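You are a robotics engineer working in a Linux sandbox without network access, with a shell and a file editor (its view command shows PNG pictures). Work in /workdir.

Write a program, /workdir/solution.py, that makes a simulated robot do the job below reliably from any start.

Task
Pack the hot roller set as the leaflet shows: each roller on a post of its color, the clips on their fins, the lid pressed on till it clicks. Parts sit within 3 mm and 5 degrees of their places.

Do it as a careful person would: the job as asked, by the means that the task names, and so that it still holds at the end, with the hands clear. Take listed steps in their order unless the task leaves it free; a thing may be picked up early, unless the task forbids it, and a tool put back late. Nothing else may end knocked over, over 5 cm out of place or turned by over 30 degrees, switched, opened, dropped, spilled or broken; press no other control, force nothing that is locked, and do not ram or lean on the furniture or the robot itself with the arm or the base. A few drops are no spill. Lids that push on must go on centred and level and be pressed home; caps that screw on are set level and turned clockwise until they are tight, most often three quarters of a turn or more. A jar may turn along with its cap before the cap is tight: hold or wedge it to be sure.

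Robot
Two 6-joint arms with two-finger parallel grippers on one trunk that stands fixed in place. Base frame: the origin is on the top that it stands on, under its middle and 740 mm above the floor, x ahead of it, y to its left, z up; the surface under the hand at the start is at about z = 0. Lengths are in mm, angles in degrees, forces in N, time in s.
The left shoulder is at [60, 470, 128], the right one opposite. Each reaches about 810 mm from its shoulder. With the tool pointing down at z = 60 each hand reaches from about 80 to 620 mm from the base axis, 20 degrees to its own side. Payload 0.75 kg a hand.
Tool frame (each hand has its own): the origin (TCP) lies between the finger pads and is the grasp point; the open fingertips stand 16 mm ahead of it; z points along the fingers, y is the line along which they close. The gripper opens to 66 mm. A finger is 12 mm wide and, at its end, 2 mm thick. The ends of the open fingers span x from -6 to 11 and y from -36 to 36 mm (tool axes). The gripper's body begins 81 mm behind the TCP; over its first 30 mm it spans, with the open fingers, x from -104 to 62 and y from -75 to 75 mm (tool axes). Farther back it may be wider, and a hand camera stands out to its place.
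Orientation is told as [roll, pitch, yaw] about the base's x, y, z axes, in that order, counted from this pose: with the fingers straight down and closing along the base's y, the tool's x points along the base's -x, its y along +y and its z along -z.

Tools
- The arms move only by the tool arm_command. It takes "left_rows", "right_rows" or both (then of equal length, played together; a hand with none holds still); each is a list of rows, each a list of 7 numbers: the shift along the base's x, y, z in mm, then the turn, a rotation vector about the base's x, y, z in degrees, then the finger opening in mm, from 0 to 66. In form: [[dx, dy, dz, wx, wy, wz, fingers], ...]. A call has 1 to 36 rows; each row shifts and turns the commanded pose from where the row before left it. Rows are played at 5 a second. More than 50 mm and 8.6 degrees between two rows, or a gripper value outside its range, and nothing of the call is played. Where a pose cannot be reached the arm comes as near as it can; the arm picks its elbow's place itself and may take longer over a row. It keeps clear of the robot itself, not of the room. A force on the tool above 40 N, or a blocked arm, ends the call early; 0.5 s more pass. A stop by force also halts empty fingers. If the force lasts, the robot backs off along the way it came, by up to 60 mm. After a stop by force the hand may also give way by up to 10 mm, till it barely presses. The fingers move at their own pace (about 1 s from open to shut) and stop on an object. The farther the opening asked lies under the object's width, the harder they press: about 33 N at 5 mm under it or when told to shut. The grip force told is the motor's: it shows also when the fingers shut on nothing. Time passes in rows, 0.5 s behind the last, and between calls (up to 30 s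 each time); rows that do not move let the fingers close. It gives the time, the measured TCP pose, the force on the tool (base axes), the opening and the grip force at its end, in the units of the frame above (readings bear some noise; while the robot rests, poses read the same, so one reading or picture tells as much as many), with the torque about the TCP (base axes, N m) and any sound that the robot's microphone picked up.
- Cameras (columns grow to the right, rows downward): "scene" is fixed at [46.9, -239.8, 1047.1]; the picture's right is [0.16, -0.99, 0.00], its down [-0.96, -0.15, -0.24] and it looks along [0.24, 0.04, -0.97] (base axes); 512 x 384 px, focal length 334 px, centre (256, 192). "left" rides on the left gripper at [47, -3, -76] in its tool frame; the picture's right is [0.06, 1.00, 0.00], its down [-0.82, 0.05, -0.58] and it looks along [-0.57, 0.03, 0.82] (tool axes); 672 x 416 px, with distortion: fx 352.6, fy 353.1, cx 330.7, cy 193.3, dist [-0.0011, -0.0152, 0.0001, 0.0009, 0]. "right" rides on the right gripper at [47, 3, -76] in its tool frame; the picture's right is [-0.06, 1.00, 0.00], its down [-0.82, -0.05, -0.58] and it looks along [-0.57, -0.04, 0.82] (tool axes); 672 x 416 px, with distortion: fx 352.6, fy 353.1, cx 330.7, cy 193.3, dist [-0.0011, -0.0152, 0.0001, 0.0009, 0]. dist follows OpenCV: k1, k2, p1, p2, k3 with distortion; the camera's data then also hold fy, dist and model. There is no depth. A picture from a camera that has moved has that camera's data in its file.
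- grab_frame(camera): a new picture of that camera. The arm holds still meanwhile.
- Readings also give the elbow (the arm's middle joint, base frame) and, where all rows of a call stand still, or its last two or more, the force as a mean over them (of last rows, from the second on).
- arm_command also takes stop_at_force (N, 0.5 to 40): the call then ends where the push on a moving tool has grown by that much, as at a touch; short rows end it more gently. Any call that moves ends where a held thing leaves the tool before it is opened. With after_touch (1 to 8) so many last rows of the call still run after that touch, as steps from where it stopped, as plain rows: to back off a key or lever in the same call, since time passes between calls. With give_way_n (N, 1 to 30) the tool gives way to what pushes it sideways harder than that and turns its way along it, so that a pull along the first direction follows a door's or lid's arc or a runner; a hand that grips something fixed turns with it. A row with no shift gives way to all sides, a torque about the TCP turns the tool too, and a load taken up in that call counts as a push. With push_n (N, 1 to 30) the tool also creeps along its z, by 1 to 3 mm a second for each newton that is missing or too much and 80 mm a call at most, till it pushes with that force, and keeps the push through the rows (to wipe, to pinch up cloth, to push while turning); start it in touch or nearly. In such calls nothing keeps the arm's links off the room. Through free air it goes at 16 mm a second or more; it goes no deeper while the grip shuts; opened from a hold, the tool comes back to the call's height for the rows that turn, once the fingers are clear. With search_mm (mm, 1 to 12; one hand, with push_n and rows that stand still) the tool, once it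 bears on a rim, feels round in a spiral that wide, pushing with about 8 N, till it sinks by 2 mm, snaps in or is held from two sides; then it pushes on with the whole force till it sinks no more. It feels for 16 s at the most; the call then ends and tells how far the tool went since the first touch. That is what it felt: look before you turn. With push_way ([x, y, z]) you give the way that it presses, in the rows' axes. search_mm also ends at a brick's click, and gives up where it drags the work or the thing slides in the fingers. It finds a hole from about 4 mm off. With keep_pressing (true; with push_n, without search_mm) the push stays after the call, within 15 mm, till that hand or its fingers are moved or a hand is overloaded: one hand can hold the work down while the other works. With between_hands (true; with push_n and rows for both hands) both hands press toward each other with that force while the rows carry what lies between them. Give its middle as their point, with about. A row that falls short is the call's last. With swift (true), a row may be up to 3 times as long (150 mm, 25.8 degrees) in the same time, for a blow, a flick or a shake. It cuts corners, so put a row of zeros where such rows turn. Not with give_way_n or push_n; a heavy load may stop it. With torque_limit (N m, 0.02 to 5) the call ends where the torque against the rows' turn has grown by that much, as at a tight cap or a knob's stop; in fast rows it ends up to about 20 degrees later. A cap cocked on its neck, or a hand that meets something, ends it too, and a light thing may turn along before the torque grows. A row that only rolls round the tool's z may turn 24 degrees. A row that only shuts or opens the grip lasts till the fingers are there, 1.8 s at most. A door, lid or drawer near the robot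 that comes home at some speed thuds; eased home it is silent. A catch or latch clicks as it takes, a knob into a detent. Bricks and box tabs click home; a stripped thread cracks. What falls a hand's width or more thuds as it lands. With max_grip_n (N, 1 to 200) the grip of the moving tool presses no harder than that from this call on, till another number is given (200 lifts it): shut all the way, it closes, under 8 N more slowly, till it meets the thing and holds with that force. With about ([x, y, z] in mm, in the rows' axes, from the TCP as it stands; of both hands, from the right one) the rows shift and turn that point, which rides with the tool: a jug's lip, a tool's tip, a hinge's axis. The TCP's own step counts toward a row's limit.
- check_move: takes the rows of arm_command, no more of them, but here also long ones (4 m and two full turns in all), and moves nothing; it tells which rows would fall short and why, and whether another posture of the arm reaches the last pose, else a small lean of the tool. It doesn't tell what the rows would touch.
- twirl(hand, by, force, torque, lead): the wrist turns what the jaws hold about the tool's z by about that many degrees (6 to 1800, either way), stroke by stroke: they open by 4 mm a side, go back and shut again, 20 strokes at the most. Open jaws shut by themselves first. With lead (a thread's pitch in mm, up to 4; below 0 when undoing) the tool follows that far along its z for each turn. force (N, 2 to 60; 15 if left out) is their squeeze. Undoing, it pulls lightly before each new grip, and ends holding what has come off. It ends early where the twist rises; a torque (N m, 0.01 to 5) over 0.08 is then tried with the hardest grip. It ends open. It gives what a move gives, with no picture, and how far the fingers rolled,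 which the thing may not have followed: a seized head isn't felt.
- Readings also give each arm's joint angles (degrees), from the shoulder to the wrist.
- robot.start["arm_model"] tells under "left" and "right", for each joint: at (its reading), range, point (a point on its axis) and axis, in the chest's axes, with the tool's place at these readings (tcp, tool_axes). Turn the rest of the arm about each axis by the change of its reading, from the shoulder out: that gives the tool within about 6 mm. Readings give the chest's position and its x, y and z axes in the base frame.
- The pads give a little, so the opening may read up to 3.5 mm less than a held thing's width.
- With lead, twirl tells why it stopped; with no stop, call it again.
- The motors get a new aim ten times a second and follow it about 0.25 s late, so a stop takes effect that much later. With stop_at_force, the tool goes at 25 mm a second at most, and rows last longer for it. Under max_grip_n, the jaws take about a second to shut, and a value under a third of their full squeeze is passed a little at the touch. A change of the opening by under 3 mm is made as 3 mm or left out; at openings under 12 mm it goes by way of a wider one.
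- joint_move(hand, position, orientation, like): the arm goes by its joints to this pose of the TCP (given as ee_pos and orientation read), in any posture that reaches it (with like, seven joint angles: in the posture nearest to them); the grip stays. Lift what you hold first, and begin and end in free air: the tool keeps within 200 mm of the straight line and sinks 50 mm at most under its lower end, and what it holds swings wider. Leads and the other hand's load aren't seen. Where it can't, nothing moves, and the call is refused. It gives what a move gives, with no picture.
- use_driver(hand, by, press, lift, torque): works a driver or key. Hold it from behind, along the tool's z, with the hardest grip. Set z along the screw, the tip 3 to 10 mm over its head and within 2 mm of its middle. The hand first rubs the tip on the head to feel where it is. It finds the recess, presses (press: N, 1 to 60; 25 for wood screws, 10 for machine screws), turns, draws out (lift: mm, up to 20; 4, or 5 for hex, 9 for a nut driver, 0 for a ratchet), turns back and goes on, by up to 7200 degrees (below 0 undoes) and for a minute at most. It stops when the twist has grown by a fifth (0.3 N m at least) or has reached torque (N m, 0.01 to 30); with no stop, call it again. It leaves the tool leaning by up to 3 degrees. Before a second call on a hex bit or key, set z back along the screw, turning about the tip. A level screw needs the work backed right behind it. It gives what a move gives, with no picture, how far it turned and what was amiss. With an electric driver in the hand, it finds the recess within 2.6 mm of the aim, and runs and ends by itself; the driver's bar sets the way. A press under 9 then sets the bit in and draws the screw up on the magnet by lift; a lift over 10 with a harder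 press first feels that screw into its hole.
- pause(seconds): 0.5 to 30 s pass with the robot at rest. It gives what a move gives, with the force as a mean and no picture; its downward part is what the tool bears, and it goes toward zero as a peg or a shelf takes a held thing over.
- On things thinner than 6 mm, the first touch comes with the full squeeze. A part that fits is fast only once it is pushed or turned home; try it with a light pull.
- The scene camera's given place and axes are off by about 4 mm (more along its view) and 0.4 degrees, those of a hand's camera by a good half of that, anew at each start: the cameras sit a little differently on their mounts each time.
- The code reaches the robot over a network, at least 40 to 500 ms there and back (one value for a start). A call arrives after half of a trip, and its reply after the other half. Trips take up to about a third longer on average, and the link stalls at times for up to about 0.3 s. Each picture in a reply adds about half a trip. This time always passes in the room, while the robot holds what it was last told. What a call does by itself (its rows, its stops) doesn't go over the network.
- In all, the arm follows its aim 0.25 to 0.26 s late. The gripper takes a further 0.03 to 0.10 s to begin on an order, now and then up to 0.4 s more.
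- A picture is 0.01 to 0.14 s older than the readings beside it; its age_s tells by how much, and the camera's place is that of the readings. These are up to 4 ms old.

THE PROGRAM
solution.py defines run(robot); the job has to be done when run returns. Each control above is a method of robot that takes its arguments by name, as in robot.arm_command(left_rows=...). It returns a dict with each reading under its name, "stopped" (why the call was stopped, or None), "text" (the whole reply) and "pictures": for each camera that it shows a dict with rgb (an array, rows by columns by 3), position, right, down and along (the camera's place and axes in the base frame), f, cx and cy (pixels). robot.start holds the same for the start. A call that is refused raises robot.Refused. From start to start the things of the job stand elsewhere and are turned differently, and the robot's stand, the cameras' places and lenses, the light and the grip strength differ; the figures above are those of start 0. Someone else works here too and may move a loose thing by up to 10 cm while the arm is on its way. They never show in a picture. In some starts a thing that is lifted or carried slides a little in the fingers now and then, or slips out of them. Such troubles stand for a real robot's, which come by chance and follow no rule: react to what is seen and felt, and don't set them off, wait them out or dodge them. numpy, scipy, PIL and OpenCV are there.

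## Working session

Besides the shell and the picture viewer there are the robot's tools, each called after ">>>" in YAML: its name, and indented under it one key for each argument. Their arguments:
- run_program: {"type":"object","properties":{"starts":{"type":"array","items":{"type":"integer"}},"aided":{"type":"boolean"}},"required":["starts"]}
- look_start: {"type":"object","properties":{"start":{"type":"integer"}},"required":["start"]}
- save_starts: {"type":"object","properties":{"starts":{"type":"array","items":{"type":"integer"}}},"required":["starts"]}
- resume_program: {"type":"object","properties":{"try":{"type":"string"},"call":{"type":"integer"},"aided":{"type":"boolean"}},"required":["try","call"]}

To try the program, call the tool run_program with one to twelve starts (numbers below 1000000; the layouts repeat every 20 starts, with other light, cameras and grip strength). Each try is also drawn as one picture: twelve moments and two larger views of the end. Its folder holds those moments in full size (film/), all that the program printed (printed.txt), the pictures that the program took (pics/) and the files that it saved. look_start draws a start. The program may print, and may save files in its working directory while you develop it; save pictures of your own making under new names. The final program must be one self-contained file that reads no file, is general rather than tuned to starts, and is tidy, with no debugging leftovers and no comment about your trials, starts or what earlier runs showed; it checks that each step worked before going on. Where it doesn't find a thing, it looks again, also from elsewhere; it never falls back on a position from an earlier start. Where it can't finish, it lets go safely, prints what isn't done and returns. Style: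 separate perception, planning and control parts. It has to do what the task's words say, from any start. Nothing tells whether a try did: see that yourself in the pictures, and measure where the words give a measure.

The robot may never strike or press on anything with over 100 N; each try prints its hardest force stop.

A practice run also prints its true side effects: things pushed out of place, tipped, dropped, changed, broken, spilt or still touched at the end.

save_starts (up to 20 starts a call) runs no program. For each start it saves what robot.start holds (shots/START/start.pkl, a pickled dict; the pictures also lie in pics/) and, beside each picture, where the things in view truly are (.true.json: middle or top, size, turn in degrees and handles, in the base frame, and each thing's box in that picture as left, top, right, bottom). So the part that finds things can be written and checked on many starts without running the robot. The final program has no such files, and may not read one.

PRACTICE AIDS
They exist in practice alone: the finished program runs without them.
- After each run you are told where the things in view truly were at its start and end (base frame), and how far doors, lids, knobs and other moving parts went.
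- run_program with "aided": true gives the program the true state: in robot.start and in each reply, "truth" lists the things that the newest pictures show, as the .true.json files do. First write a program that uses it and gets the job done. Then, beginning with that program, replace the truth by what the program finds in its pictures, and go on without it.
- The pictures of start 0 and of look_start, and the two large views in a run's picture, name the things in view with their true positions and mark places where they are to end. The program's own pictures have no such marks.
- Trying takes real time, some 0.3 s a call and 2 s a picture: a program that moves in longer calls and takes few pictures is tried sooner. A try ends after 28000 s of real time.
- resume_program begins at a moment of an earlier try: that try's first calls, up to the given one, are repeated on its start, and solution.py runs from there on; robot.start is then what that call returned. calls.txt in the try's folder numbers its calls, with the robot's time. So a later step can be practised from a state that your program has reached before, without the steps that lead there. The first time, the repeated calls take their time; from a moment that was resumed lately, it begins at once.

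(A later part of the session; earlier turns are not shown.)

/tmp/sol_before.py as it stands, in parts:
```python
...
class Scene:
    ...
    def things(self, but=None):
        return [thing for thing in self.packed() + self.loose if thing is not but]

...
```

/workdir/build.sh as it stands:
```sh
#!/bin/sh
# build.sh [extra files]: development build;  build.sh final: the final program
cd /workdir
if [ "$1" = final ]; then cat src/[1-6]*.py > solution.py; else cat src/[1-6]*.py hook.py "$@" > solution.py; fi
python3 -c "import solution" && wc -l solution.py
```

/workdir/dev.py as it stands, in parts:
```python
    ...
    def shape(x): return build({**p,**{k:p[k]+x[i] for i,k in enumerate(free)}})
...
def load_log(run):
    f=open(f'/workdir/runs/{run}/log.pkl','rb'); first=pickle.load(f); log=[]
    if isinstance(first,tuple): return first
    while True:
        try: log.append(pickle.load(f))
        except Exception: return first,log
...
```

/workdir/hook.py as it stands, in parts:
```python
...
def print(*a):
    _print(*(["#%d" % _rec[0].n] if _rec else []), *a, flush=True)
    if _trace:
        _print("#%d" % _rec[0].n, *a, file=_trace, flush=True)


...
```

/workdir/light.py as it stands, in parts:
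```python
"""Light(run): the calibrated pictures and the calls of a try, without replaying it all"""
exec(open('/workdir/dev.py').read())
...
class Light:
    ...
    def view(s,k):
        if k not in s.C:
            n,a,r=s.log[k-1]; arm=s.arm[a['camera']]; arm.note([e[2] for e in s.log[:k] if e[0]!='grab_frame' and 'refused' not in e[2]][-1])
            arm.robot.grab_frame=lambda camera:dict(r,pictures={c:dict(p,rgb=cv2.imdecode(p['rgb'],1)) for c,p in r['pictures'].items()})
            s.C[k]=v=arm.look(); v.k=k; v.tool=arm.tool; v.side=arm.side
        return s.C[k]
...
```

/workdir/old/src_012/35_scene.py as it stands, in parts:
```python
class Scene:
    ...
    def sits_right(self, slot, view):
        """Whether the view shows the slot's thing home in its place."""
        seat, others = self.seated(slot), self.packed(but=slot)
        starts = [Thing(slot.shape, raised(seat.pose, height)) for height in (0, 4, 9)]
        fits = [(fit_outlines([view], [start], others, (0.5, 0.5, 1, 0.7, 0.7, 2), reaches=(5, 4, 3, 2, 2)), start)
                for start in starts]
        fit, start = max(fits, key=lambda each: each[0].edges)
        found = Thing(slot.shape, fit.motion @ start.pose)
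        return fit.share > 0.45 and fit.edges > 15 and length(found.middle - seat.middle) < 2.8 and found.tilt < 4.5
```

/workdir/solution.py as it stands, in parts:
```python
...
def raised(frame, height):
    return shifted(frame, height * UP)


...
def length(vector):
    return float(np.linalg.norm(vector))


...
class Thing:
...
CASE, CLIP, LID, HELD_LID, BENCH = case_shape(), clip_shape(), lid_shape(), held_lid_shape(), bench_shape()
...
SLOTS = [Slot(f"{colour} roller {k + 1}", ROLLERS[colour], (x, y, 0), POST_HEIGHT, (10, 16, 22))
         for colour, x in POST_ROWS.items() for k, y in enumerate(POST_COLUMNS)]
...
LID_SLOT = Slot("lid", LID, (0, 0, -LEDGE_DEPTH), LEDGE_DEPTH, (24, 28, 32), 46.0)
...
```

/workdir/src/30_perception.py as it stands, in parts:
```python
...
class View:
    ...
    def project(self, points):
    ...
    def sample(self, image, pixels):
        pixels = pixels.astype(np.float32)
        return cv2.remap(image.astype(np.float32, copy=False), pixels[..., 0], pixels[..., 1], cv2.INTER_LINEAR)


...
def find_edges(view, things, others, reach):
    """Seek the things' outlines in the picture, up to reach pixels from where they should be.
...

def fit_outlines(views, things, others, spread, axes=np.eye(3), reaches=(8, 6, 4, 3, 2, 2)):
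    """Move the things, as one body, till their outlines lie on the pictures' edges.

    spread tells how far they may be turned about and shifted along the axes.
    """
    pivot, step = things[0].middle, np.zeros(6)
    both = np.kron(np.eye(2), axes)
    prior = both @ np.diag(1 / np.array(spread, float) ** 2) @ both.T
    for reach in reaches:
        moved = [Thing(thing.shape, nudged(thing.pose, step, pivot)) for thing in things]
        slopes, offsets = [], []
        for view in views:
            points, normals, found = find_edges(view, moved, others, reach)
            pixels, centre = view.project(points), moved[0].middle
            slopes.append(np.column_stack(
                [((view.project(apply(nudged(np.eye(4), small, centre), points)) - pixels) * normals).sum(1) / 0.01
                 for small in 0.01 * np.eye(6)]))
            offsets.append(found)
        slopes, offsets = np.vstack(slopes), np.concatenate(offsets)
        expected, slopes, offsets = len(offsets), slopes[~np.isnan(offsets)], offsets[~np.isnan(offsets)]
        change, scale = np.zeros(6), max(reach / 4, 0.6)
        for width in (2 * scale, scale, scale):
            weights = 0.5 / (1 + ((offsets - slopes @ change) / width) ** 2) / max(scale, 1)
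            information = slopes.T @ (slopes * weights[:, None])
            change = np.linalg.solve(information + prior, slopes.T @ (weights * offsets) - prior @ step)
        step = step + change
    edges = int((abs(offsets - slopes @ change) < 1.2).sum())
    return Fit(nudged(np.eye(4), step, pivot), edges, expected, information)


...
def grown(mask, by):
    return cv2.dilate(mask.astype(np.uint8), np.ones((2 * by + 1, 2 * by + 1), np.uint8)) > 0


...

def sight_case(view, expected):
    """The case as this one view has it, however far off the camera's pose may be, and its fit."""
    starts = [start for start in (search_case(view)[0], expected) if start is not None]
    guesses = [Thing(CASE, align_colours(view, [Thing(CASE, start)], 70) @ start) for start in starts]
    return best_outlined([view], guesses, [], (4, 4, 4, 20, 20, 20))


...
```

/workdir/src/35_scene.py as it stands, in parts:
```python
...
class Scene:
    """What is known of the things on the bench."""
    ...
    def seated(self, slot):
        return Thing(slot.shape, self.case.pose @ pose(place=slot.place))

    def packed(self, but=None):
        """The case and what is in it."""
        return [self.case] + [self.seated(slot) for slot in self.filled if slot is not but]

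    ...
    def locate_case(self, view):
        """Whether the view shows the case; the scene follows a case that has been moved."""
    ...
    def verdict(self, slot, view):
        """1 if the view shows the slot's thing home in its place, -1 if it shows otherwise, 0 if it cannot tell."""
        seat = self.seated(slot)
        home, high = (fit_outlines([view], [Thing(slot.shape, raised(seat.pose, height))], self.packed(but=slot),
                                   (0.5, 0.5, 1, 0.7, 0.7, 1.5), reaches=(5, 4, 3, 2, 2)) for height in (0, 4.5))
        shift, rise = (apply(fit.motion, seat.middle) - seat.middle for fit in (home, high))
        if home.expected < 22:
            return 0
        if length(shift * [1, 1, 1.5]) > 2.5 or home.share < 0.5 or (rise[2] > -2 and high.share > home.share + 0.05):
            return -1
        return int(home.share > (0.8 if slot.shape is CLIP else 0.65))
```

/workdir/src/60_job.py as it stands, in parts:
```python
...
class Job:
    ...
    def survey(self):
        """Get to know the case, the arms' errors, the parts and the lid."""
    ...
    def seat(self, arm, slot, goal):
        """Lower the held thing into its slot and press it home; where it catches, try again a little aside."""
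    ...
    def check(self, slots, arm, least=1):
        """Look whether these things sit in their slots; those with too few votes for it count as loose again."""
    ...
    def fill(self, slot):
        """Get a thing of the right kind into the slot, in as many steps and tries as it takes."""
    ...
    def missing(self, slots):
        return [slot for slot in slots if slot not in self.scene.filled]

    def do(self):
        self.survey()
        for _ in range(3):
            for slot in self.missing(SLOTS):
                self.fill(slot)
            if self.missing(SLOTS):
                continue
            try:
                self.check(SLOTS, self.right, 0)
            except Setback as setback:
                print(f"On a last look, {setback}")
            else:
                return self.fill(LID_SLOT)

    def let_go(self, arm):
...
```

```bash
cd /workdir && cat > /tmp/v5.py <<'E'
exec(open('/workdir/light.py').read())
import collections
run=sys.argv[1]; start,log=load_log(run)
G={}; exec(compile(''.join(open(f).read() for f in sorted(glob.glob('/workdir/old/src_final3/[1-6]*.py'))),'sol','exec'),G); k=[0]
class Fake:
    Refused=End
    def __getattr__(_,name):
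        def call(**a):
            n,args,r=log[k[0]]; k[0]+=1; assert n==name,(k,n,name)
            return dict(r,pictures={c:dict(p,rgb=cv2.imdecode(p['rgb'],1)) for c,p in r['pictures'].items()})
        return call
Fake.start=start
S=collections.defaultdict(list); inner=G['fit_outlines']
def fo(views,things,*a,**kw):
    f=inner(views,things,*a,**kw); fr=sys._getframe(1); names=[]
    while fr and len(names)<2:
        if not fr.f_code.co_name.startswith('<'): names.append(fr.f_code.co_name)
        fr=fr.f_back
    S[tuple(names)].append((round(f.share,2),f.edges,k[0],things[0].shape.name[:4])); return f
G['fit_outlines']=fo
try: G['run'](Fake())
except BaseException as e: print(repr(e))
for key,v in S.items(): print(key,len(v),'median',np.median([x[0] for x in v]),sorted(v)[:7])
E
python3 /tmp/v5.py 036_start312; grep -n "update(\|inspect\|!" runs/036_start312/trace.txt | sed -n 1,12p | cut -c1-420
```

```text
On a last look, the teal roller does not sit right
On a last look, the teal roller does not sit right
On a last look, the teal roller does not sit right
Not in place: teal roller 1, teal roller 2, lid
('best_outlined', 'sight_case') 24 median 0.91 [(0.79, 505, 24, 'case'), (0.8, 511, 24, 'case'), (0.82, 637, 28, 'case'), (0.83, 639, 28, 'case'), (0.85, 607, 26, 'case'), (0.86, 611, 26, 'case'), (0.87, 543, 22, 'case')]
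('settle', 'explain_resting') 224 median 0.47 [(0.0, 0, 329, 'purp'), (0.0, 0, 389, 'purp'), (0.0, 0, 418, 'purp'), (0.03, 2, 418, 'purp'), (0.08, 2, 418, 'purp'), (0.11, 17, 210, 'pink'), (0.11, 21, 210, 'purp')]
('best_outlined', 'update_lid') 3 median 0.43 [(0.26, 55, 39, 'lid'), (0.43, 29, 39, 'lid'), (0.67, 177, 39, 'lid')]
('settle', 'refine') 32 median 0.815 [(0.6, 84, 356, 'teal'), (0.61, 86, 416, 'teal'), (0.65, 184, 358, 'teal'), (0.67, 170, 418, 'teal'), (0.73, 283, 44, 'teal'), (0.74, 103, 160, 'purp'), (0.77, 93, 392, 'teal')]
('confirm', 'pick') 16 median 0.76 [(0.67, 108, 141, 'purp'), (0.68, 103, 46, 'teal'), (0.72, 66, 396, 'teal'), (0.72, 83, 304, 'clip'), (0.74, 113, 360, 'teal'), (0.74, 119, 117, 'purp'), (0.75, 166, 164, 'purp')]
('fitted', 'fit_held') 64 median 0.79 [(0.64, 179, 52, 'teal'), (0.65, 196, 103, 'teal'), (0.66, 171, 430, 'teal'), (0.67, 193, 56, 'teal'), (0.67, 193, 56, 'teal'), (0.67, 201, 103, 'teal'), (0.69, 180, 76, 'teal')]
('fit_case', 'locate_case') 50 median 0.71 [(0.6, 808, 275, 'case'), (0.63, 685, 440, 'case'), (0.64, 494, 287, 'case'), (0.64, 652, 298, 'case'), (0.65, 586, 204, 'case'), (0.65, 695, 379, 'case'), (0.65, 852, 448, 'case')]
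('fit_case', 'confirm_case') 16 median 0.71 [(0.0, 0, 56, 'case'), (0.52, 128, 128, 'case'), (0.55, 234, 430, 'case'), (0.64, 279, 370, 'case'), (0.64, 382, 197, 'case'), (0.65, 354, 291, 'case'), (0.69, 278, 406, 'case')]
('verdict', 'check') 192 median 0.67 [(0.0, 0, 452, 'clip'), (0.11, 1, 329, 'clip'), (0.34, 29, 448, 'teal'), (0.35, 29, 448, 'teal'), (0.37, 32, 448, 'teal'), (0.38, 38, 327, 'teal'), (0.39, 33, 325, 'teal')]
2:39-39 update(lid [v])  | teal[476,-208,41]t0 teal[454,-417,42]t0 teal[348,-393,42]t0 purple[477,-314,41]t0 purple[404,-243,41]t0 purple[524,-396,42]t0 pink[402,-291,42]t0 pink[338,-224,42]t0 pink[317,-320,42]t0 clip[271,-410,28]t1 clip[185,-300,19]t6 clip[180,-234,19]t8 lid[406,201,60]t0 h{'teal': ['[339,-384,25]'], 'purp': ['[300,-329,98]', '[297,-109,71]', '[298,-68,70]', '[299,-26,69]']}
5:42-42 update(teal roller [v])  | lid[406,201,60]t0 teal[474,-209,43]t0 teal[454,-417,42]t0 teal[348,-393,42]t0 purple[521,-399,42]t0 purple[474,-316,42]t0 purple[404,-243,41]t0 pink[402,-291,42]t0 pink[338,-224,42]t0 pink[317,-320,42]t0 clip[271,-410,28]t1 clip[185,-300,19]t6 clip[180,-234,19]t8 h{'teal': ['[339,-384,25]'], 'purp': ['[300,-329,98]', '[297,-109,71]', '[298,-68,70]', '[299,-26,69]']}
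6:44-44 update(teal roller [v,v])  | lid[406,201,60]t0 teal[475,-209,41]t0 teal[454,-417,42]t0 teal[348,-393,42]t0 purple[521,-399,42]t0 purple[474,-316,42]t0 purple[404,-243,41]t0 pink[402,-291,42]t0 pink[338,-224,42]t0 pink[317,-320,42]t0 clip[271,-410,28]t1 clip[185,-300,19]t6 clip[180,-234,19]t8 h{'teal': ['[401,-126,72]', '[339,-384,25]'], 'purp': ['[300,-329,98]', '[297,-109,71]', '[298,-68,70]', '[299,-26,69]'
7:39-44 inspect(<r2 teal[476,-208,41]t0 lean 30>30 w35 SLOT> teal roller 1) <r2 teal[476,-209,41]t1 lean 30>29 w35 SLOT>
13:66-66 update(teal roller [v])  | lid[406,201,60]t0 teal[455,-418,41]t0 teal[348,-394,43]t0 purple[478,-313,41]t0 purple[525,-396,42]t0 purple[404,-243,41]t0 pink[316,-320,42]t0 pink[401,-290,42]t0 pink[338,-224,42]t0 clip[271,-410,28]t1 clip[185,-300,19]t6 clip[180,-234,19]t8 h{'teal': ['[401,-126,72]'], 'purp': ['[300,-329,98]', '[297,-109,71]', '[298,-68,70]', '[299,-26,69]']}
14:68-68 update(teal roller [v,v])  | lid[406,201,60]t0 teal[348,-394,44]t0 teal[455,-418,42]t0 purple[479,-313,41]t0 purple[540,-395,34]t0 purple[404,-243,41]t0 pink[316,-321,43]t0 pink[401,-290,42]t0 pink[338,-224,42]t0 clip[271,-410,28]t1 clip[185,-300,19]t6 clip[180,-234,19]t8 h{'teal': ['[401,-126,72]'], 'purp': ['[301,-339,93]', '[300,-329,98]', '[297,-109,71]', '[298,-68,70]', '[299,-26,69]'], 'pink': ['[334,-
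15:64-68 inspect(<r2 teal[348,-393,42]t0 lean 20>20 w35 SLOT> teal roller 2) <r2 teal[348,-394,44]t1 lean 25>25 w35 SLOT>
21:89-89 update(teal roller [v])  | lid[406,201,60]t0 teal[452,-417,42]t0 purple[402,-244,42]t0 purple[523,-397,42]t0 purple[479,-313,41]t0 pink[399,-290,41]t0 pink[316,-321,43]t0 pink[338,-224,42]t0 clip[271,-410,28]t1 clip[185,-300,19]t6 clip[180,-234,19]t8 h{'teal': ['[401,-126,72]'], 'purp': ['[392,-309,97]', '[301,-339,93]', '[300,-329,98]', '[297,-109,71]', '[298,-68,70]', '[299,-26,69]'], 'pink': ['[334,-227,2
22:91-91 update(teal roller [v,v])  | lid[406,201,60]t0 teal[451,-418,43]t0 purple[523,-397,42]t0 purple[402,-244,42]t0 purple[479,-313,41]t0 pink[399,-290,41]t0 pink[316,-321,43]t0 pink[338,-224,42]t0 clip[271,-410,28]t1 clip[185,-300,19]t6 clip[180,-234,19]t8 h{'teal': ['[401,-126,72]'], 'purp': ['[469,-316,25]', '[392,-308,96]', '[301,-339,93]', '[300,-329,98]', '[297,-109,71]', '[298,-68,70]', '[299,-26,69]'], 'p
23:87-91 inspect(<r1 teal[455,-418,42]t0 lean 15>15 w35 SLOT> teal roller 3) <r1 teal[451,-418,43]t0 lean 15>15 w35 SLOT>
29:113-113 update(purple roller [v])  | lid[406,201,60]t0 purple[401,-244,43]t0 purple[474,-315,43]t0 purple[523,-397,42]t0 pink[399,-290,41]t0 pink[316,-321,43]t0 pink[338,-224,42]t0 clip[271,-410,28]t1 clip[185,-300,19]t6 clip[180,-234,19]t8 h{'teal': ['[401,-126,72]'], 'purp': ['[508,-399,25]', '[392,-308,96]', '[301,-339,93]', '[300,-329,98]', '[297,-109,71]', '[298,-68,70]', '[299,-26,69]'], 'pink': ['[334,-227,
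30:115-115 update(purple roller [v,v])  | lid[406,201,60]t0 purple[475,-315,42]t0 purple[523,-398,41]t0 purple[401,-244,43]t0 pink[399,-290,41]t0 pink[316,-321,43]t0 pink[338,-224,42]t0 clip[271,-410,28]t1 clip[185,-300,19]t6 clip[180,-234,19]t8 h{'teal': ['[401,-126,72]'], 'purp': ['[417,-207,39]', '[392,-308,96]', '[301,-339,93]', '[300,-329,98]', '[297,-109,71]', '[298,-68,70]', '[299,-26,69]'], 'pink': ['[334,-22
```

```bash
cd /workdir && python3 - <<'E'
def sub(f,old,new):
    s=open(f).read(); assert s.count(old)==1,(f,old,s.count(old)); open(f,'w').write(s.replace(old,new))
sub('src/30_perception.py','''def sight_case(view, expected):''','''def dazzled(view, thing, others):
    """The share of the thing's outline that lies in glare, where the edges of white things are lost."""
    pixels = view.project(find_edges(view, [thing], others, 2)[0])
    return view.sample(grown(view.glare, 2), pixels[None]).mean() if len(pixels) else 0.0


def sight_case(view, expected):''')
sub('src/35_scene.py','''        seat = self.seated(slot)
        home, high = (fit_outlines([view], [Thing(slot.shape, raised(seat.pose, height))], self.packed(but=slot),
''','''        seat, others = self.seated(slot), self.packed(but=slot)
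        home, high = (fit_outlines([view], [Thing(slot.shape, raised(seat.pose, height))], others,
''')
sub('src/35_scene.py','''        if length(shift * [1, 1, 1.5]) > 2.5 or home.share < 0.5 or (rise[2] > -2 and high.share > home.share + 0.05):
            return -1
        return int(home.share > (0.8 if slot.shape is CLIP else 0.65))
''','''        share = home.share if slot.shape is CLIP else home.share / (1 - 0.4 * dazzled(view, seat, others))
        if length(shift * [1, 1, 1.5]) > 2.5 or share < 0.5 or (rise[2] > -2 and high.share > home.share + 0.05):
            return -1
        return int(share > (0.8 if slot.shape is CLIP else 0.65))
''')
sub('src/60_job.py','''    def do(self):
        self.survey()
        for _ in range(3):
            for slot in self.missing(SLOTS):
                self.fill(slot)
            if self.missing(SLOTS):
                continue
            try:
                self.check(SLOTS, self.right, 0)
            except Setback as setback:
                print(f"On a last look, {setback}")
            else:
                return self.fill(LID_SLOT)
''','''    def pack_parts(self):
        """Fill the empty slots. Gives whether every part has been seen to sit in its own."""
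        for _ in range(3):
            for slot in self.missing(SLOTS):
                self.fill(slot)
        return not self.missing(SLOTS)

    def last_look(self):
        """Whether all parts still sit right; those that do not count as loose again."""
        try:
            self.check(SLOTS, self.right, 0)
        except Setback as setback:
            print(f"On a last look, {setback}")
            return False
        return True

    def do(self):
        self.survey()
        for _ in range(2):
            if not self.pack_parts():
                return
            if self.last_look():
                break
        if self.pack_parts():
            self.fill(LID_SLOT)
''')
E
./build.sh final && python3 /tmp/unused.py; awk 'length>120' solution.py | wc -l; diff -r old/src_final3 src | head -90
cat > /tmp/v6.py <<'E'
exec(open('/workdir/light.py').read())
L=Light('036_start312')
for ks in ((323,325,327,329),(383,385,387,389),(446,448,450,452)):
    for k in ks:
        m=[x for x in L.meta if x['k']==k][0]
        sc=Scene(L.job.shoulders,m['case'].copy()); sc.filled=list(SLOTS); v=L.view(k); ok=sc.locate_case(v)
        print(k,ok,[sc.verdict(s,v) for s in SLOTS])
    print()
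E
python3 /tmp/v6.py
```

```text
2190 solution.py
unused def run
print 2132 print(f"{slot.name}: {setback}")
print 2152 print(f"On a last look, {setback}")
print 2178 print(reason)
print 2180 print("Not in place: " + ", ".join(slot.name for slot in missing) if missing else "The set is packed and shut.")
print 2188 print(f"Cannot go on: {reason}")
0
diff -r old/src_final3/30_perception.py src/30_perception.py
396a397,402
> def dazzled(view, thing, others):
>     """The share of the thing's outline that lies in glare, where the edges of white things are lost."""
>     pixels = view.project(find_edges(view, [thing], others, 2)[0])
>     return view.sample(grown(view.glare, 2), pixels[None]).mean() if len(pixels) else 0.0
> 
> 
diff -r old/src_final3/35_scene.py src/35_scene.py
157,158c157,158
<         seat = self.seated(slot)
<         home, high = (fit_outlines([view], [Thing(slot.shape, raised(seat.pose, height))], self.packed(but=slot),
---
>         seat, others = self.seated(slot), self.packed(but=slot)
>         home, high = (fit_outlines([view], [Thing(slot.shape, raised(seat.pose, height))], others,
163c163,164
<         if length(shift * [1, 1, 1.5]) > 2.5 or home.share < 0.5 or (rise[2] > -2 and high.share > home.share + 0.05):
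---
>         share = home.share if slot.shape is CLIP else home.share / (1 - 0.4 * dazzled(view, seat, others))
>         if length(shift * [1, 1, 1.5]) > 2.5 or share < 0.5 or (rise[2] > -2 and high.share > home.share + 0.05):
165c166
<         return int(home.share > (0.8 if slot.shape is CLIP else 0.65))
---
>         return int(share > (0.8 if slot.shape is CLIP else 0.65))
diff -r old/src_final3/60_job.py src/60_job.py
408,409c408,409
<     def do(self):
<         self.survey()
---
>     def pack_parts(self):
>         """Fill the empty slots. Gives whether every part has been seen to sit in its own."""
413,420c413,432
<             if self.missing(SLOTS):
<                 continue
<             try:
<                 self.check(SLOTS, self.right, 0)
<             except Setback as setback:
<                 print(f"On a last look, {setback}")
<             else:
<                 return self.fill(LID_SLOT)
---
>         return not self.missing(SLOTS)
> 
>     def last_look(self):
>         """Whether all parts still sit right; those that do not count as loose again."""
>         try:
>             self.check(SLOTS, self.right, 0)
>         except Setback as setback:
>             print(f"On a last look, {setback}")
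>             return False
>         return True
> 
>     def do(self):
>         self.survey()
>         for _ in range(2):
>             if not self.pack_parts():
>                 return
>             if self.last_look():
>                 break
>         if self.pack_parts():
>             self.fill(LID_SLOT)
323 True [1, 0, 1, 1, 1, 1, 1, 1, 1, 1, 1, -1]
325 True [1, 0, 1, 1, 1, 1, 1, 1, 1, 1, 1, 0]
327 True [0, 1, 1, 1, 1, 1, 1, 1, 1, 1, 1, 1]
329 True [1, 1, 1, 1, 1, 1, 0, 1, 1, 1, 1, 0]

383 True [1, 0, 1, 1, 1, 1, 1, 1, 1, 1, 1, 0]
385 True [0, 0, 1, 1, 1, 1, 1, 1, 1, 1, 1, 0]
387 True [1, 1, 1, 1, 1, 1, 1, 1, 1, 1, 1, 1]
389 True [1, 1, 1, 1, 1, 1, 1, 1, 1, 1, 1, 0]

446 True [1, 1, 1, 1, 1, 1, 1, 1, 1, 1, 1, -1]
448 True [0, 0, 1, 1, 1, 1, 1, 1, 1, 1, 1, 0]
450 True [1, 1, 1, 1, 1, 1, 1, 1, 1, 1, 1, 1]
452 True [1, 1, 1, 1, 1, 1, 0, 1, 1, 1, 1, 0]
```

```bash
cd /workdir && cp -r src old/src_final4
```

```text
(no output)
```

>>> run_program:
  starts: [312,360,361,362,363,364,365,366,367,368,369,370]
  aided: false

```text
start 312: the program ran to its end; ended at 650 s after 364 calls; force stops 0; side effects: none; picture: runs/037_start312/film.png
truly, at the start (base frame, mm): large hot roller middle [469.0, -209.0, 41.0], turned -128.0 degrees; large hot roller middle [344.0, -394.0, 42.0], turned 109.0 degrees; large hot roller middle [448.0, -416.0, 42.0], turned 170.0 degrees; medium hot roller middle [470.0, -314.0, 41.0], turned -82.0 degrees; medium hot roller middle [397.0, -245.0, 41.0], turned -90.0 degrees; medium hot roller middle [517.0, -395.0, 42.0], turned -144.0 degrees; small hot roller middle [394.0, -292.0, 41.0], turned -149.0 degrees; small hot roller middle [311.0, -322.0, 41.0], turned 161.0 degrees; small hot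 roller middle [331.0, -227.0, 41.0], turned 38.0 degrees; roller clip middle [181.0, -304.0, 24.0], turned 84.0 degrees; roller clip middle [175.0, -240.0, 23.0], turned 84.0 degrees; roller clip middle [267.0, -411.0, 29.0], turned 5.0 degrees; roller case lid middle [398.0, 198.0, 59.0], turned -84.0 degrees; bamboo drain grid middle [450.0, 478.0, 19.0], turned -2.0 degrees; lavender guest soap middle [417.0, 380.0, 19.0], turned -86.0 degrees; lavender guest soap middle [483.0, 380.0, 19.0], turned -93.0 degrees
truly, at the end (base frame, mm): large hot roller middle [402.0, -52.0, 83.0], turned -102.0 degrees; large hot roller middle [402.0, -10.0, 83.0], turned 150.0 degrees; large hot roller middle [401.0, -94.0, 83.0], turned -143.0 degrees; medium hot roller middle [352.0, -52.0, 83.0], turned -38.0 degrees; medium hot roller middle [351.0, -94.0, 83.0], turned -68.0 degrees; medium hot roller middle [351.0, -10.0, 83.0], turned -114.0 degrees; small hot roller middle [308.0, -10.0, 83.0], turned -136.0 degrees; small hot roller middle [308.0, -94.0, 83.0], turned -144.0 degrees; small hot roller middle [307.0, -52.0, 83.0], turned 47.0 degrees; roller clip middle [308.0, -150.0, 70.0], turned 90.0 degrees; roller clip middle [357.0, -149.0, 70.0], turned 90.0 degrees; roller clip middle [404.0, -149.0, 70.0], turned -90.0 degrees; roller case lid middle [358.0, -80.0, 94.0], turned -90.0 degrees; blue guest towel middle [348.0, -602.0, 22.0], its own corners [[424.0, -700.0, 3.0], [329.0, -637.0, 3.0], [217.0, -639.0, 35.0], [402.0, -454.0, 13.0]], 30% lying open; lavender guest soap middle [417.0, 380.0, 19.0], turned -86.0 degrees; bamboo drain grid middle [450.0, 478.0, 19.0], turned -2.0 degrees
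teal roller 2: the teal roller is no longer where it was
The set is packed and shut.

start 360: the program ran to its end; ended at 789 s after 389 calls; force stops 0; side effects: none; picture: runs/037_start360/film.png
truly, at the start (base frame, mm): large hot roller middle [302.0, -202.0, 41.0], turned 36.0 degrees; large hot roller middle [386.0, -261.0, 41.0], turned -48.0 degrees; large hot roller middle [475.0, -216.0, 41.0], turned -175.0 degrees; medium hot roller middle [517.0, -307.0, 42.0], turned -155.0 degrees; medium hot roller middle [423.0, -199.0, 41.0], turned 117.0 degrees; medium hot roller middle [305.0, -374.0, 42.0], turned -90.0 degrees; small hot roller middle [166.0, -366.0, 11.0], turned 87.0 degrees; small hot roller middle [358.0, -181.0, 41.0], turned -162.0 degrees; small hot roller middle [354.0, -372.0, 42.0], turned -34.0 degrees; roller clip middle [137.0, -191.0, 19.0], turned 25.0 degrees; roller clip middle [215.0, -242.0, 28.0], turned -25.0 degrees; roller clip middle [285.0, -321.0, 29.0], turned 23.0 degrees; roller case lid middle [352.0, 191.0, 59.0], turned 179.0 degrees; lavender guest soap middle [417.0, 430.0, 19.0], turned -86.0 degrees; bamboo drain grid middle [450.0, 528.0, 19.0], turned -2.0 degrees; lavender guest soap middle [483.0, 430.0, 19.0], turned -93.0 degrees
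truly, at the end (base frame, mm): large hot roller middle [402.0, 40.0, 83.0], turned 51.0 degrees; large hot roller middle [402.0, -1.0, 83.0], turned -14.0 degrees; large hot roller middle [401.0, -43.0, 83.0], turned -116.0 degrees; medium hot roller middle [352.0, 41.0, 83.0], turned -112.0 degrees; medium hot roller middle [352.0, -2.0, 83.0], turned 135.0 degrees; medium hot roller middle [351.0, -44.0, 83.0], turned -54.0 degrees; small hot roller middle [308.0, -44.0, 83.0], turned -26.0 degrees; small hot roller middle [308.0, 40.0, 83.0], turned -151.0 degrees; small hot roller middle [308.0, -2.0, 83.0], turned -17.0 degrees; roller clip middle [404.0, -98.0, 70.0], turned -90.0 degrees; roller clip middle [357.0, -98.0, 70.0], turned -91.0 degrees; roller clip middle [309.0, -99.0, 70.0], turned -90.0 degrees; roller case lid middle [358.0, -30.0, 94.0], turned 90.0 degrees; blue guest towel middle [348.0, -552.0, 22.0], its own corners [[424.0, -650.0, 3.0], [329.0, -587.0, 3.0], [216.0, -589.0, 34.0], [401.0, -404.0, 13.0]], 30% lying open; lavender guest soap middle [417.0, 430.0, 19.0], turned -86.0 degrees; bamboo drain grid middle [450.0, 528.0, 19.0], turned -2.0 degrees
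The set is packed and shut.

start 361: the program ran to its end; ended at 737 s after 388 calls; force stops 0; side effects: none; picture: runs/037_start361/film.png
truly, at the start (base frame, mm): large hot roller middle [460.0, -163.0, 41.0], turned -84.0 degrees; large hot roller middle [372.0, -293.0, 41.0], turned 81.0 degrees; large hot roller middle [315.0, -281.0, 41.0], turned -102.0 degrees; medium hot roller middle [425.0, -324.0, 42.0], turned -142.0 degrees; medium hot roller middle [287.0, -331.0, 42.0], turned 176.0 degrees; medium hot roller middle [492.0, -230.0, 41.0], turned -109.0 degrees; small hot roller middle [411.0, -374.0, 42.0], turned 156.0 degrees; small hot roller middle [218.0, -324.0, 42.0], turned 91.0 degrees; small hot roller middle [383.0, -183.0, 41.0], turned -58.0 degrees; roller clip middle [226.0, 83.0, 28.0], turned -7.0 degrees; roller clip middle [495.0, -300.0, 28.0], turned -155.0 degrees; roller case lid middle [375.0, 229.0, 59.0], turned 18.0 degrees; hot roller case middle [358.0, -30.0, 52.0], turned -90.0 degrees; roller board middle [358.0, -30.0, 5.0], turned -90.0 degrees; hot roller leaflet middle [643.0, -20.0, 133.0], turned -91.0 degrees
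truly, at the end (base frame, mm): large hot roller middle [402.0, 40.0, 82.0], turned -67.0 degrees; large hot roller middle [402.0, -44.0, 83.0], turned 102.0 degrees; large hot roller middle [403.0, -2.0, 83.0], turned -81.0 degrees; medium hot roller middle [352.0, -44.0, 83.0], turned -80.0 degrees; medium hot roller middle [352.0, -2.0, 83.0], turned -154.0 degrees; medium hot roller middle [352.0, 40.0, 82.0], turned -81.0 degrees; small hot roller middle [308.0, -2.0, 83.0], turned -171.0 degrees; small hot roller middle [308.0, -44.0, 83.0], turned 92.0 degrees; small hot roller middle [308.0, 40.0, 82.0], turned -46.0 degrees; roller clip middle [405.0, -99.0, 70.0], turned -90.0 degrees; roller clip middle [358.0, -99.0, 70.0], turned 90.0 degrees; roller clip middle [309.0, -99.0, 70.0], turned 90.0 degrees; roller case lid middle [358.0, -30.0, 94.0], turned -90.0 degrees; blue guest towel middle [349.0, -552.0, 22.0], its own corners [[425.0, -649.0, 3.0], [329.0, -586.0, 3.0], [217.0, -589.0, 34.0], [402.0, -404.0, 13.0]], 30% lying open; lavender guest soap middle [417.0, 430.0, 19.0], turned -86.0 degrees; bamboo drain grid middle [450.0, 528.0, 19.0], turned -2.0 degrees
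teal roller 3: the teal roller is no longer where it was
The set is packed and shut.

start 362: the program ran to its end; ended at 1041 s after 475 calls; force stops 0; side effects: none; picture: runs/037_start362/film.png
truly, at the start (base frame, mm): large hot roller middle [374.0, -213.0, 41.0], turned 2.0 degrees; large hot roller middle [422.0, -157.0, 41.0], turned -12.0 degrees; large hot roller middle [318.0, -259.0, 42.0], turned 155.0 degrees; medium hot roller middle [449.0, -272.0, 42.0], turned -166.0 degrees; medium hot roller middle [408.0, -100.0, 41.0], turned -20.0 degrees; medium hot roller middle [476.0, -159.0, 41.0], turned -42.0 degrees; small hot roller middle [374.0, -273.0, 42.0], turned 57.0 degrees; small hot roller middle [502.0, -240.0, 41.0], turned -18.0 degrees; small hot roller middle [313.0, -208.0, 41.0], turned 20.0 degrees; roller clip middle [295.0, -105.0, 28.0], turned -126.0 degrees; roller clip middle [135.0, -123.0, 19.0], turned 174.0 degrees; roller clip middle [253.0, -223.0, 28.0], turned -84.0 degrees; roller case lid middle [338.0, 348.0, 59.0], turned -94.0 degrees; hot roller case middle [358.0, 70.0, 52.0], turned -90.0 degrees; roller board middle [358.0, 70.0, 5.0], turned -90.0 degrees; blue guest towel middle [348.0, -452.0, 22.0], its own corners [[424.0, -550.0, 3.0], [329.0, -487.0, 3.0], [217.0, -489.0, 34.0], [401.0, -304.0, 13.0]], 30% lying open
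truly, at the end (base frame, mm): large hot roller middle [402.0, 140.0, 83.0], turned 68.0 degrees; large hot roller middle [402.0, 99.0, 83.0], turned 1.0 degrees; large hot roller middle [402.0, 57.0, 83.0], turned 171.0 degrees; medium hot roller middle [352.0, 141.0, 83.0], turned -63.0 degrees; medium hot roller middle [352.0, 99.0, 83.0], turned 1.0 degrees; medium hot roller middle [352.0, 57.0, 83.0], turned -27.0 degrees; small hot roller middle [309.0, 56.0, 83.0], turned 90.0 degrees; small hot roller middle [308.0, 98.0, 83.0], turned 16.0 degrees; small hot roller middle [308.0, 141.0, 83.0], turned 90.0 degrees; roller clip middle [310.0, 1.0, 70.0], turned 90.0 degrees; roller clip middle [359.0, 1.0, 70.0], turned 90.0 degrees; roller clip middle [408.0, 2.0, 70.0], turned -90.0 degrees; roller case lid middle [358.0, 70.0, 94.0], turned -90.0 degrees; blue guest towel middle [348.0, -452.0, 22.0], its own corners [[424.0, -550.0, 3.0], [329.0, -487.0, 3.0], [216.0, -489.0, 34.0], [401.0, -304.0, 13.0]], 31% lying open; lavender guest soap middle [417.0, 530.0, 19.0], turned -86.0 degrees; lavender guest soap middle [483.0, 530.0, 19.0], turned -93.0 degrees
The set is packed and shut.

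start 363: the program ran to its end; ended at 748 s after 426 calls; force stops 0; side effects: none; picture: runs/037_start363/film.png
truly, at the start (base frame, mm): large hot roller middle [322.0, -327.0, 41.0], turned -137.0 degrees; large hot roller middle [396.0, -368.0, 42.0], turned 16.0 degrees; large hot roller middle [411.0, -309.0, 41.0], turned 58.0 degrees; medium hot roller middle [444.0, -237.0, 41.0], turned 0.0 degrees; medium hot roller middle [453.0, -364.0, 42.0], turned 117.0 degrees; medium hot roller middle [513.0, -321.0, 41.0], turned 126.0 degrees; small hot roller middle [497.0, -152.0, 41.0], turned 174.0 degrees; small hot roller middle [309.0, -234.0, 41.0], turned -20.0 degrees; small hot roller middle [331.0, -195.0, 41.0], turned -90.0 degrees; roller clip middle [208.0, -201.0, 28.0], turned 17.0 degrees; roller clip middle [254.0, -223.0, 28.0], turned -7.0 degrees; roller clip middle [384.0, -243.0, 28.0], turned -134.0 degrees; roller case lid middle [363.0, 268.0, 59.0], turned 23.0 degrees; hot roller case middle [358.0, -30.0, 52.0], turned -90.0 degrees; roller board middle [358.0, -30.0, 5.0], turned -90.0 degrees; hot roller leaflet middle [645.0, -31.0, 133.0], turned -89.0 degrees
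truly, at the end (base frame, mm): large hot roller middle [402.0, -44.0, 83.0], turned 94.0 degrees; large hot roller middle [402.0, 40.0, 83.0], turned 62.0 degrees; large hot roller middle [402.0, -1.0, 83.0], turned 93.0 degrees; medium hot roller middle [352.0, -44.0, 83.0], turned 25.0 degrees; medium hot roller middle [352.0, -2.0, 83.0], turned 163.0 degrees; medium hot roller middle [352.0, 40.0, 83.0], turned 168.0 degrees; small hot roller middle [308.0, 41.0, 83.0], turned -156.0 degrees; small hot roller middle [308.0, -2.0, 83.0], turned -22.0 degrees; small hot roller middle [308.0, -44.0, 83.0], turned -96.0 degrees; roller clip middle [406.0, -98.0, 70.0], turned -90.0 degrees; roller clip middle [309.0, -99.0, 70.0], turned -89.0 degrees; roller case lid middle [358.0, -30.0, 94.0], turned -89.0 degrees; blue guest towel middle [348.0, -552.0, 22.0], its own corners [[425.0, -649.0, 3.0], [329.0, -586.0, 3.0], [216.0, -588.0, 34.0], [402.0, -403.0, 13.0]], 30% lying open; lavender guest soap middle [417.0, 430.0, 19.0], turned -86.0 degrees; bamboo drain grid middle [450.0, 528.0, 19.0], turned -2.0 degrees; lavender guest soap middle [483.0, 430.0, 19.0], turned -93.0 degrees
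teal roller 1: the teal roller slipped out of the hand
teal roller 3: the teal roller slipped out of the hand
The set is packed and shut.

start 364: the program ran to its end; ended at 821 s after 472 calls; force stops 0; side effects: none; picture: runs/037_start364/film.png
truly, at the start (base frame, mm): large hot roller middle [510.0, -246.0, 41.0], turned 13.0 degrees; large hot roller middle [392.0, -212.0, 41.0], turned 164.0 degrees; large hot roller middle [304.0, -163.0, 41.0], turned -40.0 degrees; medium hot roller middle [338.0, -278.0, 42.0], turned -15.0 degrees; medium hot roller middle [488.0, -190.0, 41.0], turned -67.0 degrees; medium hot roller middle [284.0, -277.0, 42.0], turned 45.0 degrees; small hot roller middle [419.0, -161.0, 41.0], turned -21.0 degrees; small hot roller middle [460.0, -101.0, 41.0], turned -86.0 degrees; small hot roller middle [343.0, -82.0, 41.0], turned -159.0 degrees; roller clip middle [71.0, -95.0, 19.0], turned 169.0 degrees; roller clip middle [281.0, -89.0, 28.0], turned 19.0 degrees; roller clip middle [305.0, -232.0, 28.0], turned -86.0 degrees; roller case lid middle [325.0, 310.0, 59.0], turned -90.0 degrees; hot roller case middle [358.0, 70.0, 52.0], turned -90.0 degrees; roller board middle [358.0, 70.0, 5.0], turned -90.0 degrees; hot roller leaflet middle [640.0, 50.0, 133.0], turned -90.0 degrees
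truly, at the end (base frame, mm): large hot roller middle [403.0, 57.0, 83.0], turned 54.0 degrees; large hot roller middle [403.0, 99.0, 83.0], turned -166.0 degrees; large hot roller middle [403.0, 141.0, 83.0], turned 24.0 degrees; medium hot roller middle [353.0, 141.0, 83.0], turned 73.0 degrees; medium hot roller middle [353.0, 99.0, 83.0], turned -51.0 degrees; medium hot roller middle [353.0, 56.0, 83.0], turned 96.0 degrees; small hot roller middle [309.0, 57.0, 83.0], turned -4.0 degrees; small hot roller middle [309.0, 98.0, 83.0], turned -64.0 degrees; small hot roller middle [309.0, 141.0, 83.0], turned -153.0 degrees; roller clip middle [407.0, 2.0, 70.0], turned 90.0 degrees; roller clip middle [360.0, 2.0, 70.0], turned 90.0 degrees; roller clip middle [312.0, 2.0, 70.0], turned -90.0 degrees; roller case lid middle [359.0, 70.0, 94.0], turned -90.0 degrees; blue guest towel middle [348.0, -451.0, 22.0], its own corners [[425.0, -549.0, 3.0], [329.0, -486.0, 3.0], [216.0, -489.0, 34.0], [402.0, -303.0, 13.0]], 30% lying open; lavender guest soap middle [417.0, 530.0, 19.0], turned -86.0 degrees; soap board middle [563.0, 580.0, 4.0], turned -90.0 degrees
purple roller 3: the purple roller cannot be put in as it sits in the hand
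The set is packed and shut.

start 365: the program ran to its end; ended at 683 s after 400 calls; force stops 0; side effects: none; picture: runs/037_start365/film.png
truly, at the start (base frame, mm): large hot roller middle [464.0, -113.0, 41.0], turned -42.0 degrees; large hot roller middle [373.0, -252.0, 42.0], turned -91.0 degrees; large hot roller middle [393.0, -164.0, 42.0], turned -94.0 degrees; medium hot roller middle [496.0, -252.0, 42.0], turned 64.0 degrees; medium hot roller middle [424.0, -243.0, 42.0], turned 179.0 degrees; medium hot roller middle [405.0, -331.0, 42.0], turned 86.0 degrees; small hot roller middle [361.0, -325.0, 42.0], turned 44.0 degrees; small hot roller middle [470.0, -198.0, 42.0], turned 168.0 degrees; small hot roller middle [314.0, -206.0, 42.0], turned 139.0 degrees; roller clip middle [112.0, -164.0, 19.0], turned 66.0 degrees; roller clip middle [231.0, -195.0, 29.0], turned 37.0 degrees; roller clip middle [290.0, -319.0, 29.0], turned -107.0 degrees; roller case lid middle [352.0, 303.0, 59.0], turned -128.0 degrees; hot roller case middle [358.0, 20.0, 53.0], turned -90.0 degrees; roller board middle [358.0, 20.0, 5.0], turned -90.0 degrees; hot roller leaflet middle [641.0, 9.0, 133.0], turned -89.0 degrees
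truly, at the end (base frame, mm): large hot roller middle [402.0, 48.0, 83.0], turned -29.0 degrees; large hot roller middle [402.0, 91.0, 83.0], turned -32.0 degrees; large hot roller middle [402.0, 6.0, 83.0], turned -87.0 degrees; medium hot roller middle [353.0, 48.0, 83.0], turned 97.0 degrees; medium hot roller middle [353.0, 7.0, 83.0], turned -155.0 degrees; medium hot roller middle [352.0, 91.0, 83.0], turned -161.0 degrees; small hot roller middle [308.0, 6.0, 83.0], turned 82.0 degrees; small hot roller middle [309.0, 90.0, 83.0], turned -158.0 degrees; small hot roller middle [309.0, 48.0, 83.0], turned 156.0 degrees; roller clip middle [408.0, -48.0, 70.0], turned -90.0 degrees; roller clip middle [312.0, -48.0, 70.0], turned -90.0 degrees; roller clip middle [360.0, -48.0, 70.0], turned -90.0 degrees; roller case lid middle [359.0, 20.0, 94.0], turned -90.0 degrees; blue guest towel middle [348.0, -502.0, 22.0], its own corners [[424.0, -600.0, 3.0], [329.0, -537.0, 3.0], [216.0, -539.0, 34.0], [401.0, -354.0, 13.0]], 31% lying open; lavender guest soap middle [417.0, 480.0, 19.0], turned -86.0 degrees; bamboo drain grid middle [450.0, 578.0, 19.0], turned -2.0 degrees
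teal roller 1: the teal roller is no longer where it was
The set is packed and shut.

start 366: the program ran to its end; ended at 665 s after 352 calls; force stops 0; side effects: none; picture: runs/037_start366/film.png
truly, at the start (base frame, mm): large hot roller middle [348.0, -173.0, 41.0], turned -169.0 degrees; large hot roller middle [396.0, -332.0, 42.0], turned -110.0 degrees; large hot roller middle [315.0, -284.0, 42.0], turned -48.0 degrees; medium hot roller middle [456.0, -146.0, 41.0], turned -104.0 degrees; medium hot roller middle [392.0, -230.0, 42.0], turned -57.0 degrees; medium hot roller middle [303.0, -366.0, 42.0], turned -70.0 degrees; small hot roller middle [257.0, -359.0, 42.0], turned 89.0 degrees; small hot roller middle [482.0, -307.0, 42.0], turned 23.0 degrees; small hot roller middle [310.0, -227.0, 42.0], turned -22.0 degrees; roller clip middle [231.0, -210.0, 29.0], turned -90.0 degrees; roller clip middle [168.0, -263.0, 19.0], turned -55.0 degrees; roller clip middle [219.0, -371.0, 29.0], turned -176.0 degrees; roller case lid middle [356.0, 253.0, 59.0], turned -5.0 degrees; lavender guest soap middle [417.0, 430.0, 19.0], turned -86.0 degrees; bamboo drain grid middle [450.0, 528.0, 19.0], turned -2.0 degrees; lavender guest soap middle [483.0, 430.0, 19.0], turned -93.0 degrees
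truly, at the end (base frame, mm): large hot roller middle [401.0, 40.0, 83.0], turned -155.0 degrees; large hot roller middle [402.0, -44.0, 83.0], turned -67.0 degrees; large hot roller middle [402.0, -2.0, 83.0], turned -19.0 degrees; medium hot roller middle [352.0, -2.0, 83.0], turned -18.0 degrees; medium hot roller middle [352.0, 40.0, 83.0], turned -25.0 degrees; medium hot roller middle [352.0, -44.0, 83.0], turned -20.0 degrees; small hot roller middle [308.0, -44.0, 83.0], turned 96.0 degrees; small hot roller middle [308.0, 40.0, 83.0], turned 57.0 degrees; small hot roller middle [307.0, -2.0, 83.0], turned -24.0 degrees; roller clip middle [407.0, -98.0, 70.0], turned -90.0 degrees; roller clip middle [357.0, -99.0, 70.0], turned -90.0 degrees; roller clip middle [309.0, -99.0, 70.0], turned 90.0 degrees; roller case lid middle [358.0, -30.0, 94.0], turned -90.0 degrees; blue guest towel middle [348.0, -552.0, 22.0], its own corners [[424.0, -650.0, 3.0], [329.0, -587.0, 3.0], [217.0, -589.0, 35.0], [401.0, -404.0, 13.0]], 30% lying open; bamboo drain grid middle [450.0, 528.0, 19.0], turned -2.0 degrees; soap board middle [563.0, 480.0, 4.0], turned -90.0 degrees
The set is packed and shut.

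start 367: the simulator could not run this start; take another

start 368: the simulator could not run this start; take another

start 369: the program ran to its end; ended at 657 s after 392 calls; force stops 0; side effects: none; picture: runs/037_start369/film.png
truly, at the start (base frame, mm): large hot roller middle [300.0, -418.0, 42.0], turned 110.0 degrees; large hot roller middle [364.0, -371.0, 41.0], turned 10.0 degrees; large hot roller middle [366.0, -244.0, 41.0], turned -112.0 degrees; medium hot roller middle [377.0, -309.0, 41.0], turned 56.0 degrees; medium hot roller middle [464.0, -242.0, 41.0], turned -81.0 degrees; medium hot roller middle [465.0, -417.0, 42.0], turned -163.0 degrees; small hot roller middle [421.0, -248.0, 41.0], turned 164.0 degrees; small hot roller middle [216.0, -419.0, 42.0], turned 40.0 degrees; small hot roller middle [368.0, -422.0, 42.0], turned 1.0 degrees; roller clip middle [253.0, -245.0, 28.0], turned -78.0 degrees; roller clip middle [201.0, -237.0, 28.0], turned -15.0 degrees; roller clip middle [515.0, -357.0, 28.0], turned 67.0 degrees; roller case lid middle [381.0, 209.0, 59.0], turned -81.0 degrees; bamboo drain grid middle [450.0, 478.0, 19.0], turned -2.0 degrees; lavender guest soap middle [417.0, 380.0, 19.0], turned -86.0 degrees; lavender guest soap middle [483.0, 380.0, 19.0], turned -93.0 degrees
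truly, at the end (base frame, mm): large hot roller middle [403.0, -9.0, 83.0], turned 168.0 degrees; large hot roller middle [403.0, -93.0, 83.0], turned 72.0 degrees; large hot roller middle [402.0, -52.0, 83.0], turned -79.0 degrees; medium hot roller middle [352.0, -10.0, 83.0], turned 87.0 degrees; medium hot roller middle [352.0, -93.0, 83.0], turned -17.0 degrees; medium hot roller middle [352.0, -52.0, 83.0], turned -117.0 degrees; small hot roller middle [309.0, -10.0, 83.0], turned 178.0 degrees; small hot roller middle [308.0, -94.0, 83.0], turned 18.0 degrees; small hot roller middle [308.0, -52.0, 83.0], turned 41.0 degrees; roller clip middle [407.0, -149.0, 70.0], turned -90.0 degrees; roller clip middle [357.0, -149.0, 70.0], turned -90.0 degrees; roller clip middle [310.0, -148.0, 70.0], turned 90.0 degrees; roller case lid middle [358.0, -80.0, 94.0], turned -90.0 degrees; blue guest towel middle [348.0, -602.0, 22.0], its own corners [[424.0, -700.0, 3.0], [329.0, -637.0, 3.0], [216.0, -639.0, 34.0], [401.0, -454.0, 13.0]], 30% lying open; lavender guest soap middle [417.0, 380.0, 19.0], turned -86.0 degrees; lavender guest soap middle [483.0, 380.0, 19.0], turned -93.0 degrees
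clip 2: the clip does not sit right
The set is packed and shut.

start 370: the program ran to its end; ended at 705 s after 400 calls; force stops 0; side effects: none; picture: runs/037_start370/film.png
truly, at the start (base frame, mm): large hot roller middle [483.0, -195.0, 41.0], turned 80.0 degrees; large hot roller middle [510.0, -292.0, 41.0], turned -89.0 degrees; large hot roller middle [324.0, -197.0, 41.0], turned 16.0 degrees; medium hot roller middle [298.0, -118.0, 41.0], turned 102.0 degrees; medium hot roller middle [396.0, -274.0, 41.0], turned 169.0 degrees; medium hot roller middle [262.0, -323.0, 42.0], turned 154.0 degrees; small hot roller middle [351.0, -253.0, 41.0], turned -138.0 degrees; small hot roller middle [408.0, -198.0, 41.0], turned -90.0 degrees; small hot roller middle [398.0, -332.0, 42.0], turned 79.0 degrees; roller clip middle [258.0, -221.0, 28.0], turned -31.0 degrees; roller clip middle [146.0, -166.0, 19.0], turned -24.0 degrees; roller clip middle [214.0, -316.0, 29.0], turned 167.0 degrees; roller case lid middle [398.0, 260.0, 59.0], turned -87.0 degrees; hot roller case middle [358.0, 20.0, 52.0], turned -90.0 degrees; roller board middle [358.0, 20.0, 5.0], turned -90.0 degrees; hot roller leaflet middle [637.0, 5.0, 133.0], turned -90.0 degrees
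truly, at the end (base frame, mm): large hot roller middle [402.0, 49.0, 83.0], turned 98.0 degrees; large hot roller middle [403.0, 7.0, 83.0], turned -49.0 degrees; large hot roller middle [403.0, 91.0, 83.0], turned 82.0 degrees; medium hot roller middle [352.0, 91.0, 83.0], turned 118.0 degrees; medium hot roller middle [352.0, 49.0, 83.0], turned 134.0 degrees; medium hot roller middle [352.0, 7.0, 83.0], turned -175.0 degrees; small hot roller middle [308.0, 6.0, 83.0], turned -97.0 degrees; small hot roller middle [308.0, 91.0, 83.0], turned -71.0 degrees; small hot roller middle [308.0, 48.0, 83.0], turned 117.0 degrees; roller clip middle [407.0, -48.0, 70.0], turned -90.0 degrees; roller clip middle [358.0, -48.0, 70.0], turned -90.0 degrees; roller clip middle [311.0, -48.0, 70.0], turned 90.0 degrees; roller case lid middle [358.0, 21.0, 94.0], turned -89.0 degrees; blue guest towel middle [349.0, -502.0, 22.0], its own corners [[425.0, -599.0, 3.0], [329.0, -536.0, 3.0], [217.0, -539.0, 35.0], [402.0, -354.0, 13.0]], 30% lying open; lavender guest soap middle [417.0, 480.0, 19.0], turned -86.0 degrees; lavender guest soap middle [483.0, 480.0, 19.0], turned -93.0 degrees
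clip 1: the clip does not sit right
The set is packed and shut.
```

```bash
cd /workdir; for s in 367 368; do d=runs/037_start$s; echo == $s; cat $d/printed.txt; ls $d/pics/*.png | wc -l; done; python3 - <<'E'
from PIL import Image, ImageDraw
import glob,os
fs=sorted(glob.glob('runs/037_start363/pics/*_right.png'))[-3:]+sorted(glob.glob('runs/037_start367/pics/*.png'))[-6:]+sorted(glob.glob('runs/037_start368/pics/*.png'))[-3:]
W=Image.new('RGB',(1512,1248))
for i,f in enumerate(fs):
    im=Image.open(f).resize((504,312)); ImageDraw.Draw(im).text((4,4),f[14:17]+' '+os.path.basename(f),fill=(255,0,0)); W.paste(im,(504*(i%3),312*(i//3)))
W.save('/tmp/chk.png')
E
```

```text
== 367
teal roller 2: the teal roller slipped out of the hand
120
== 368
teal roller 1: the teal roller is no longer where it was
125
```

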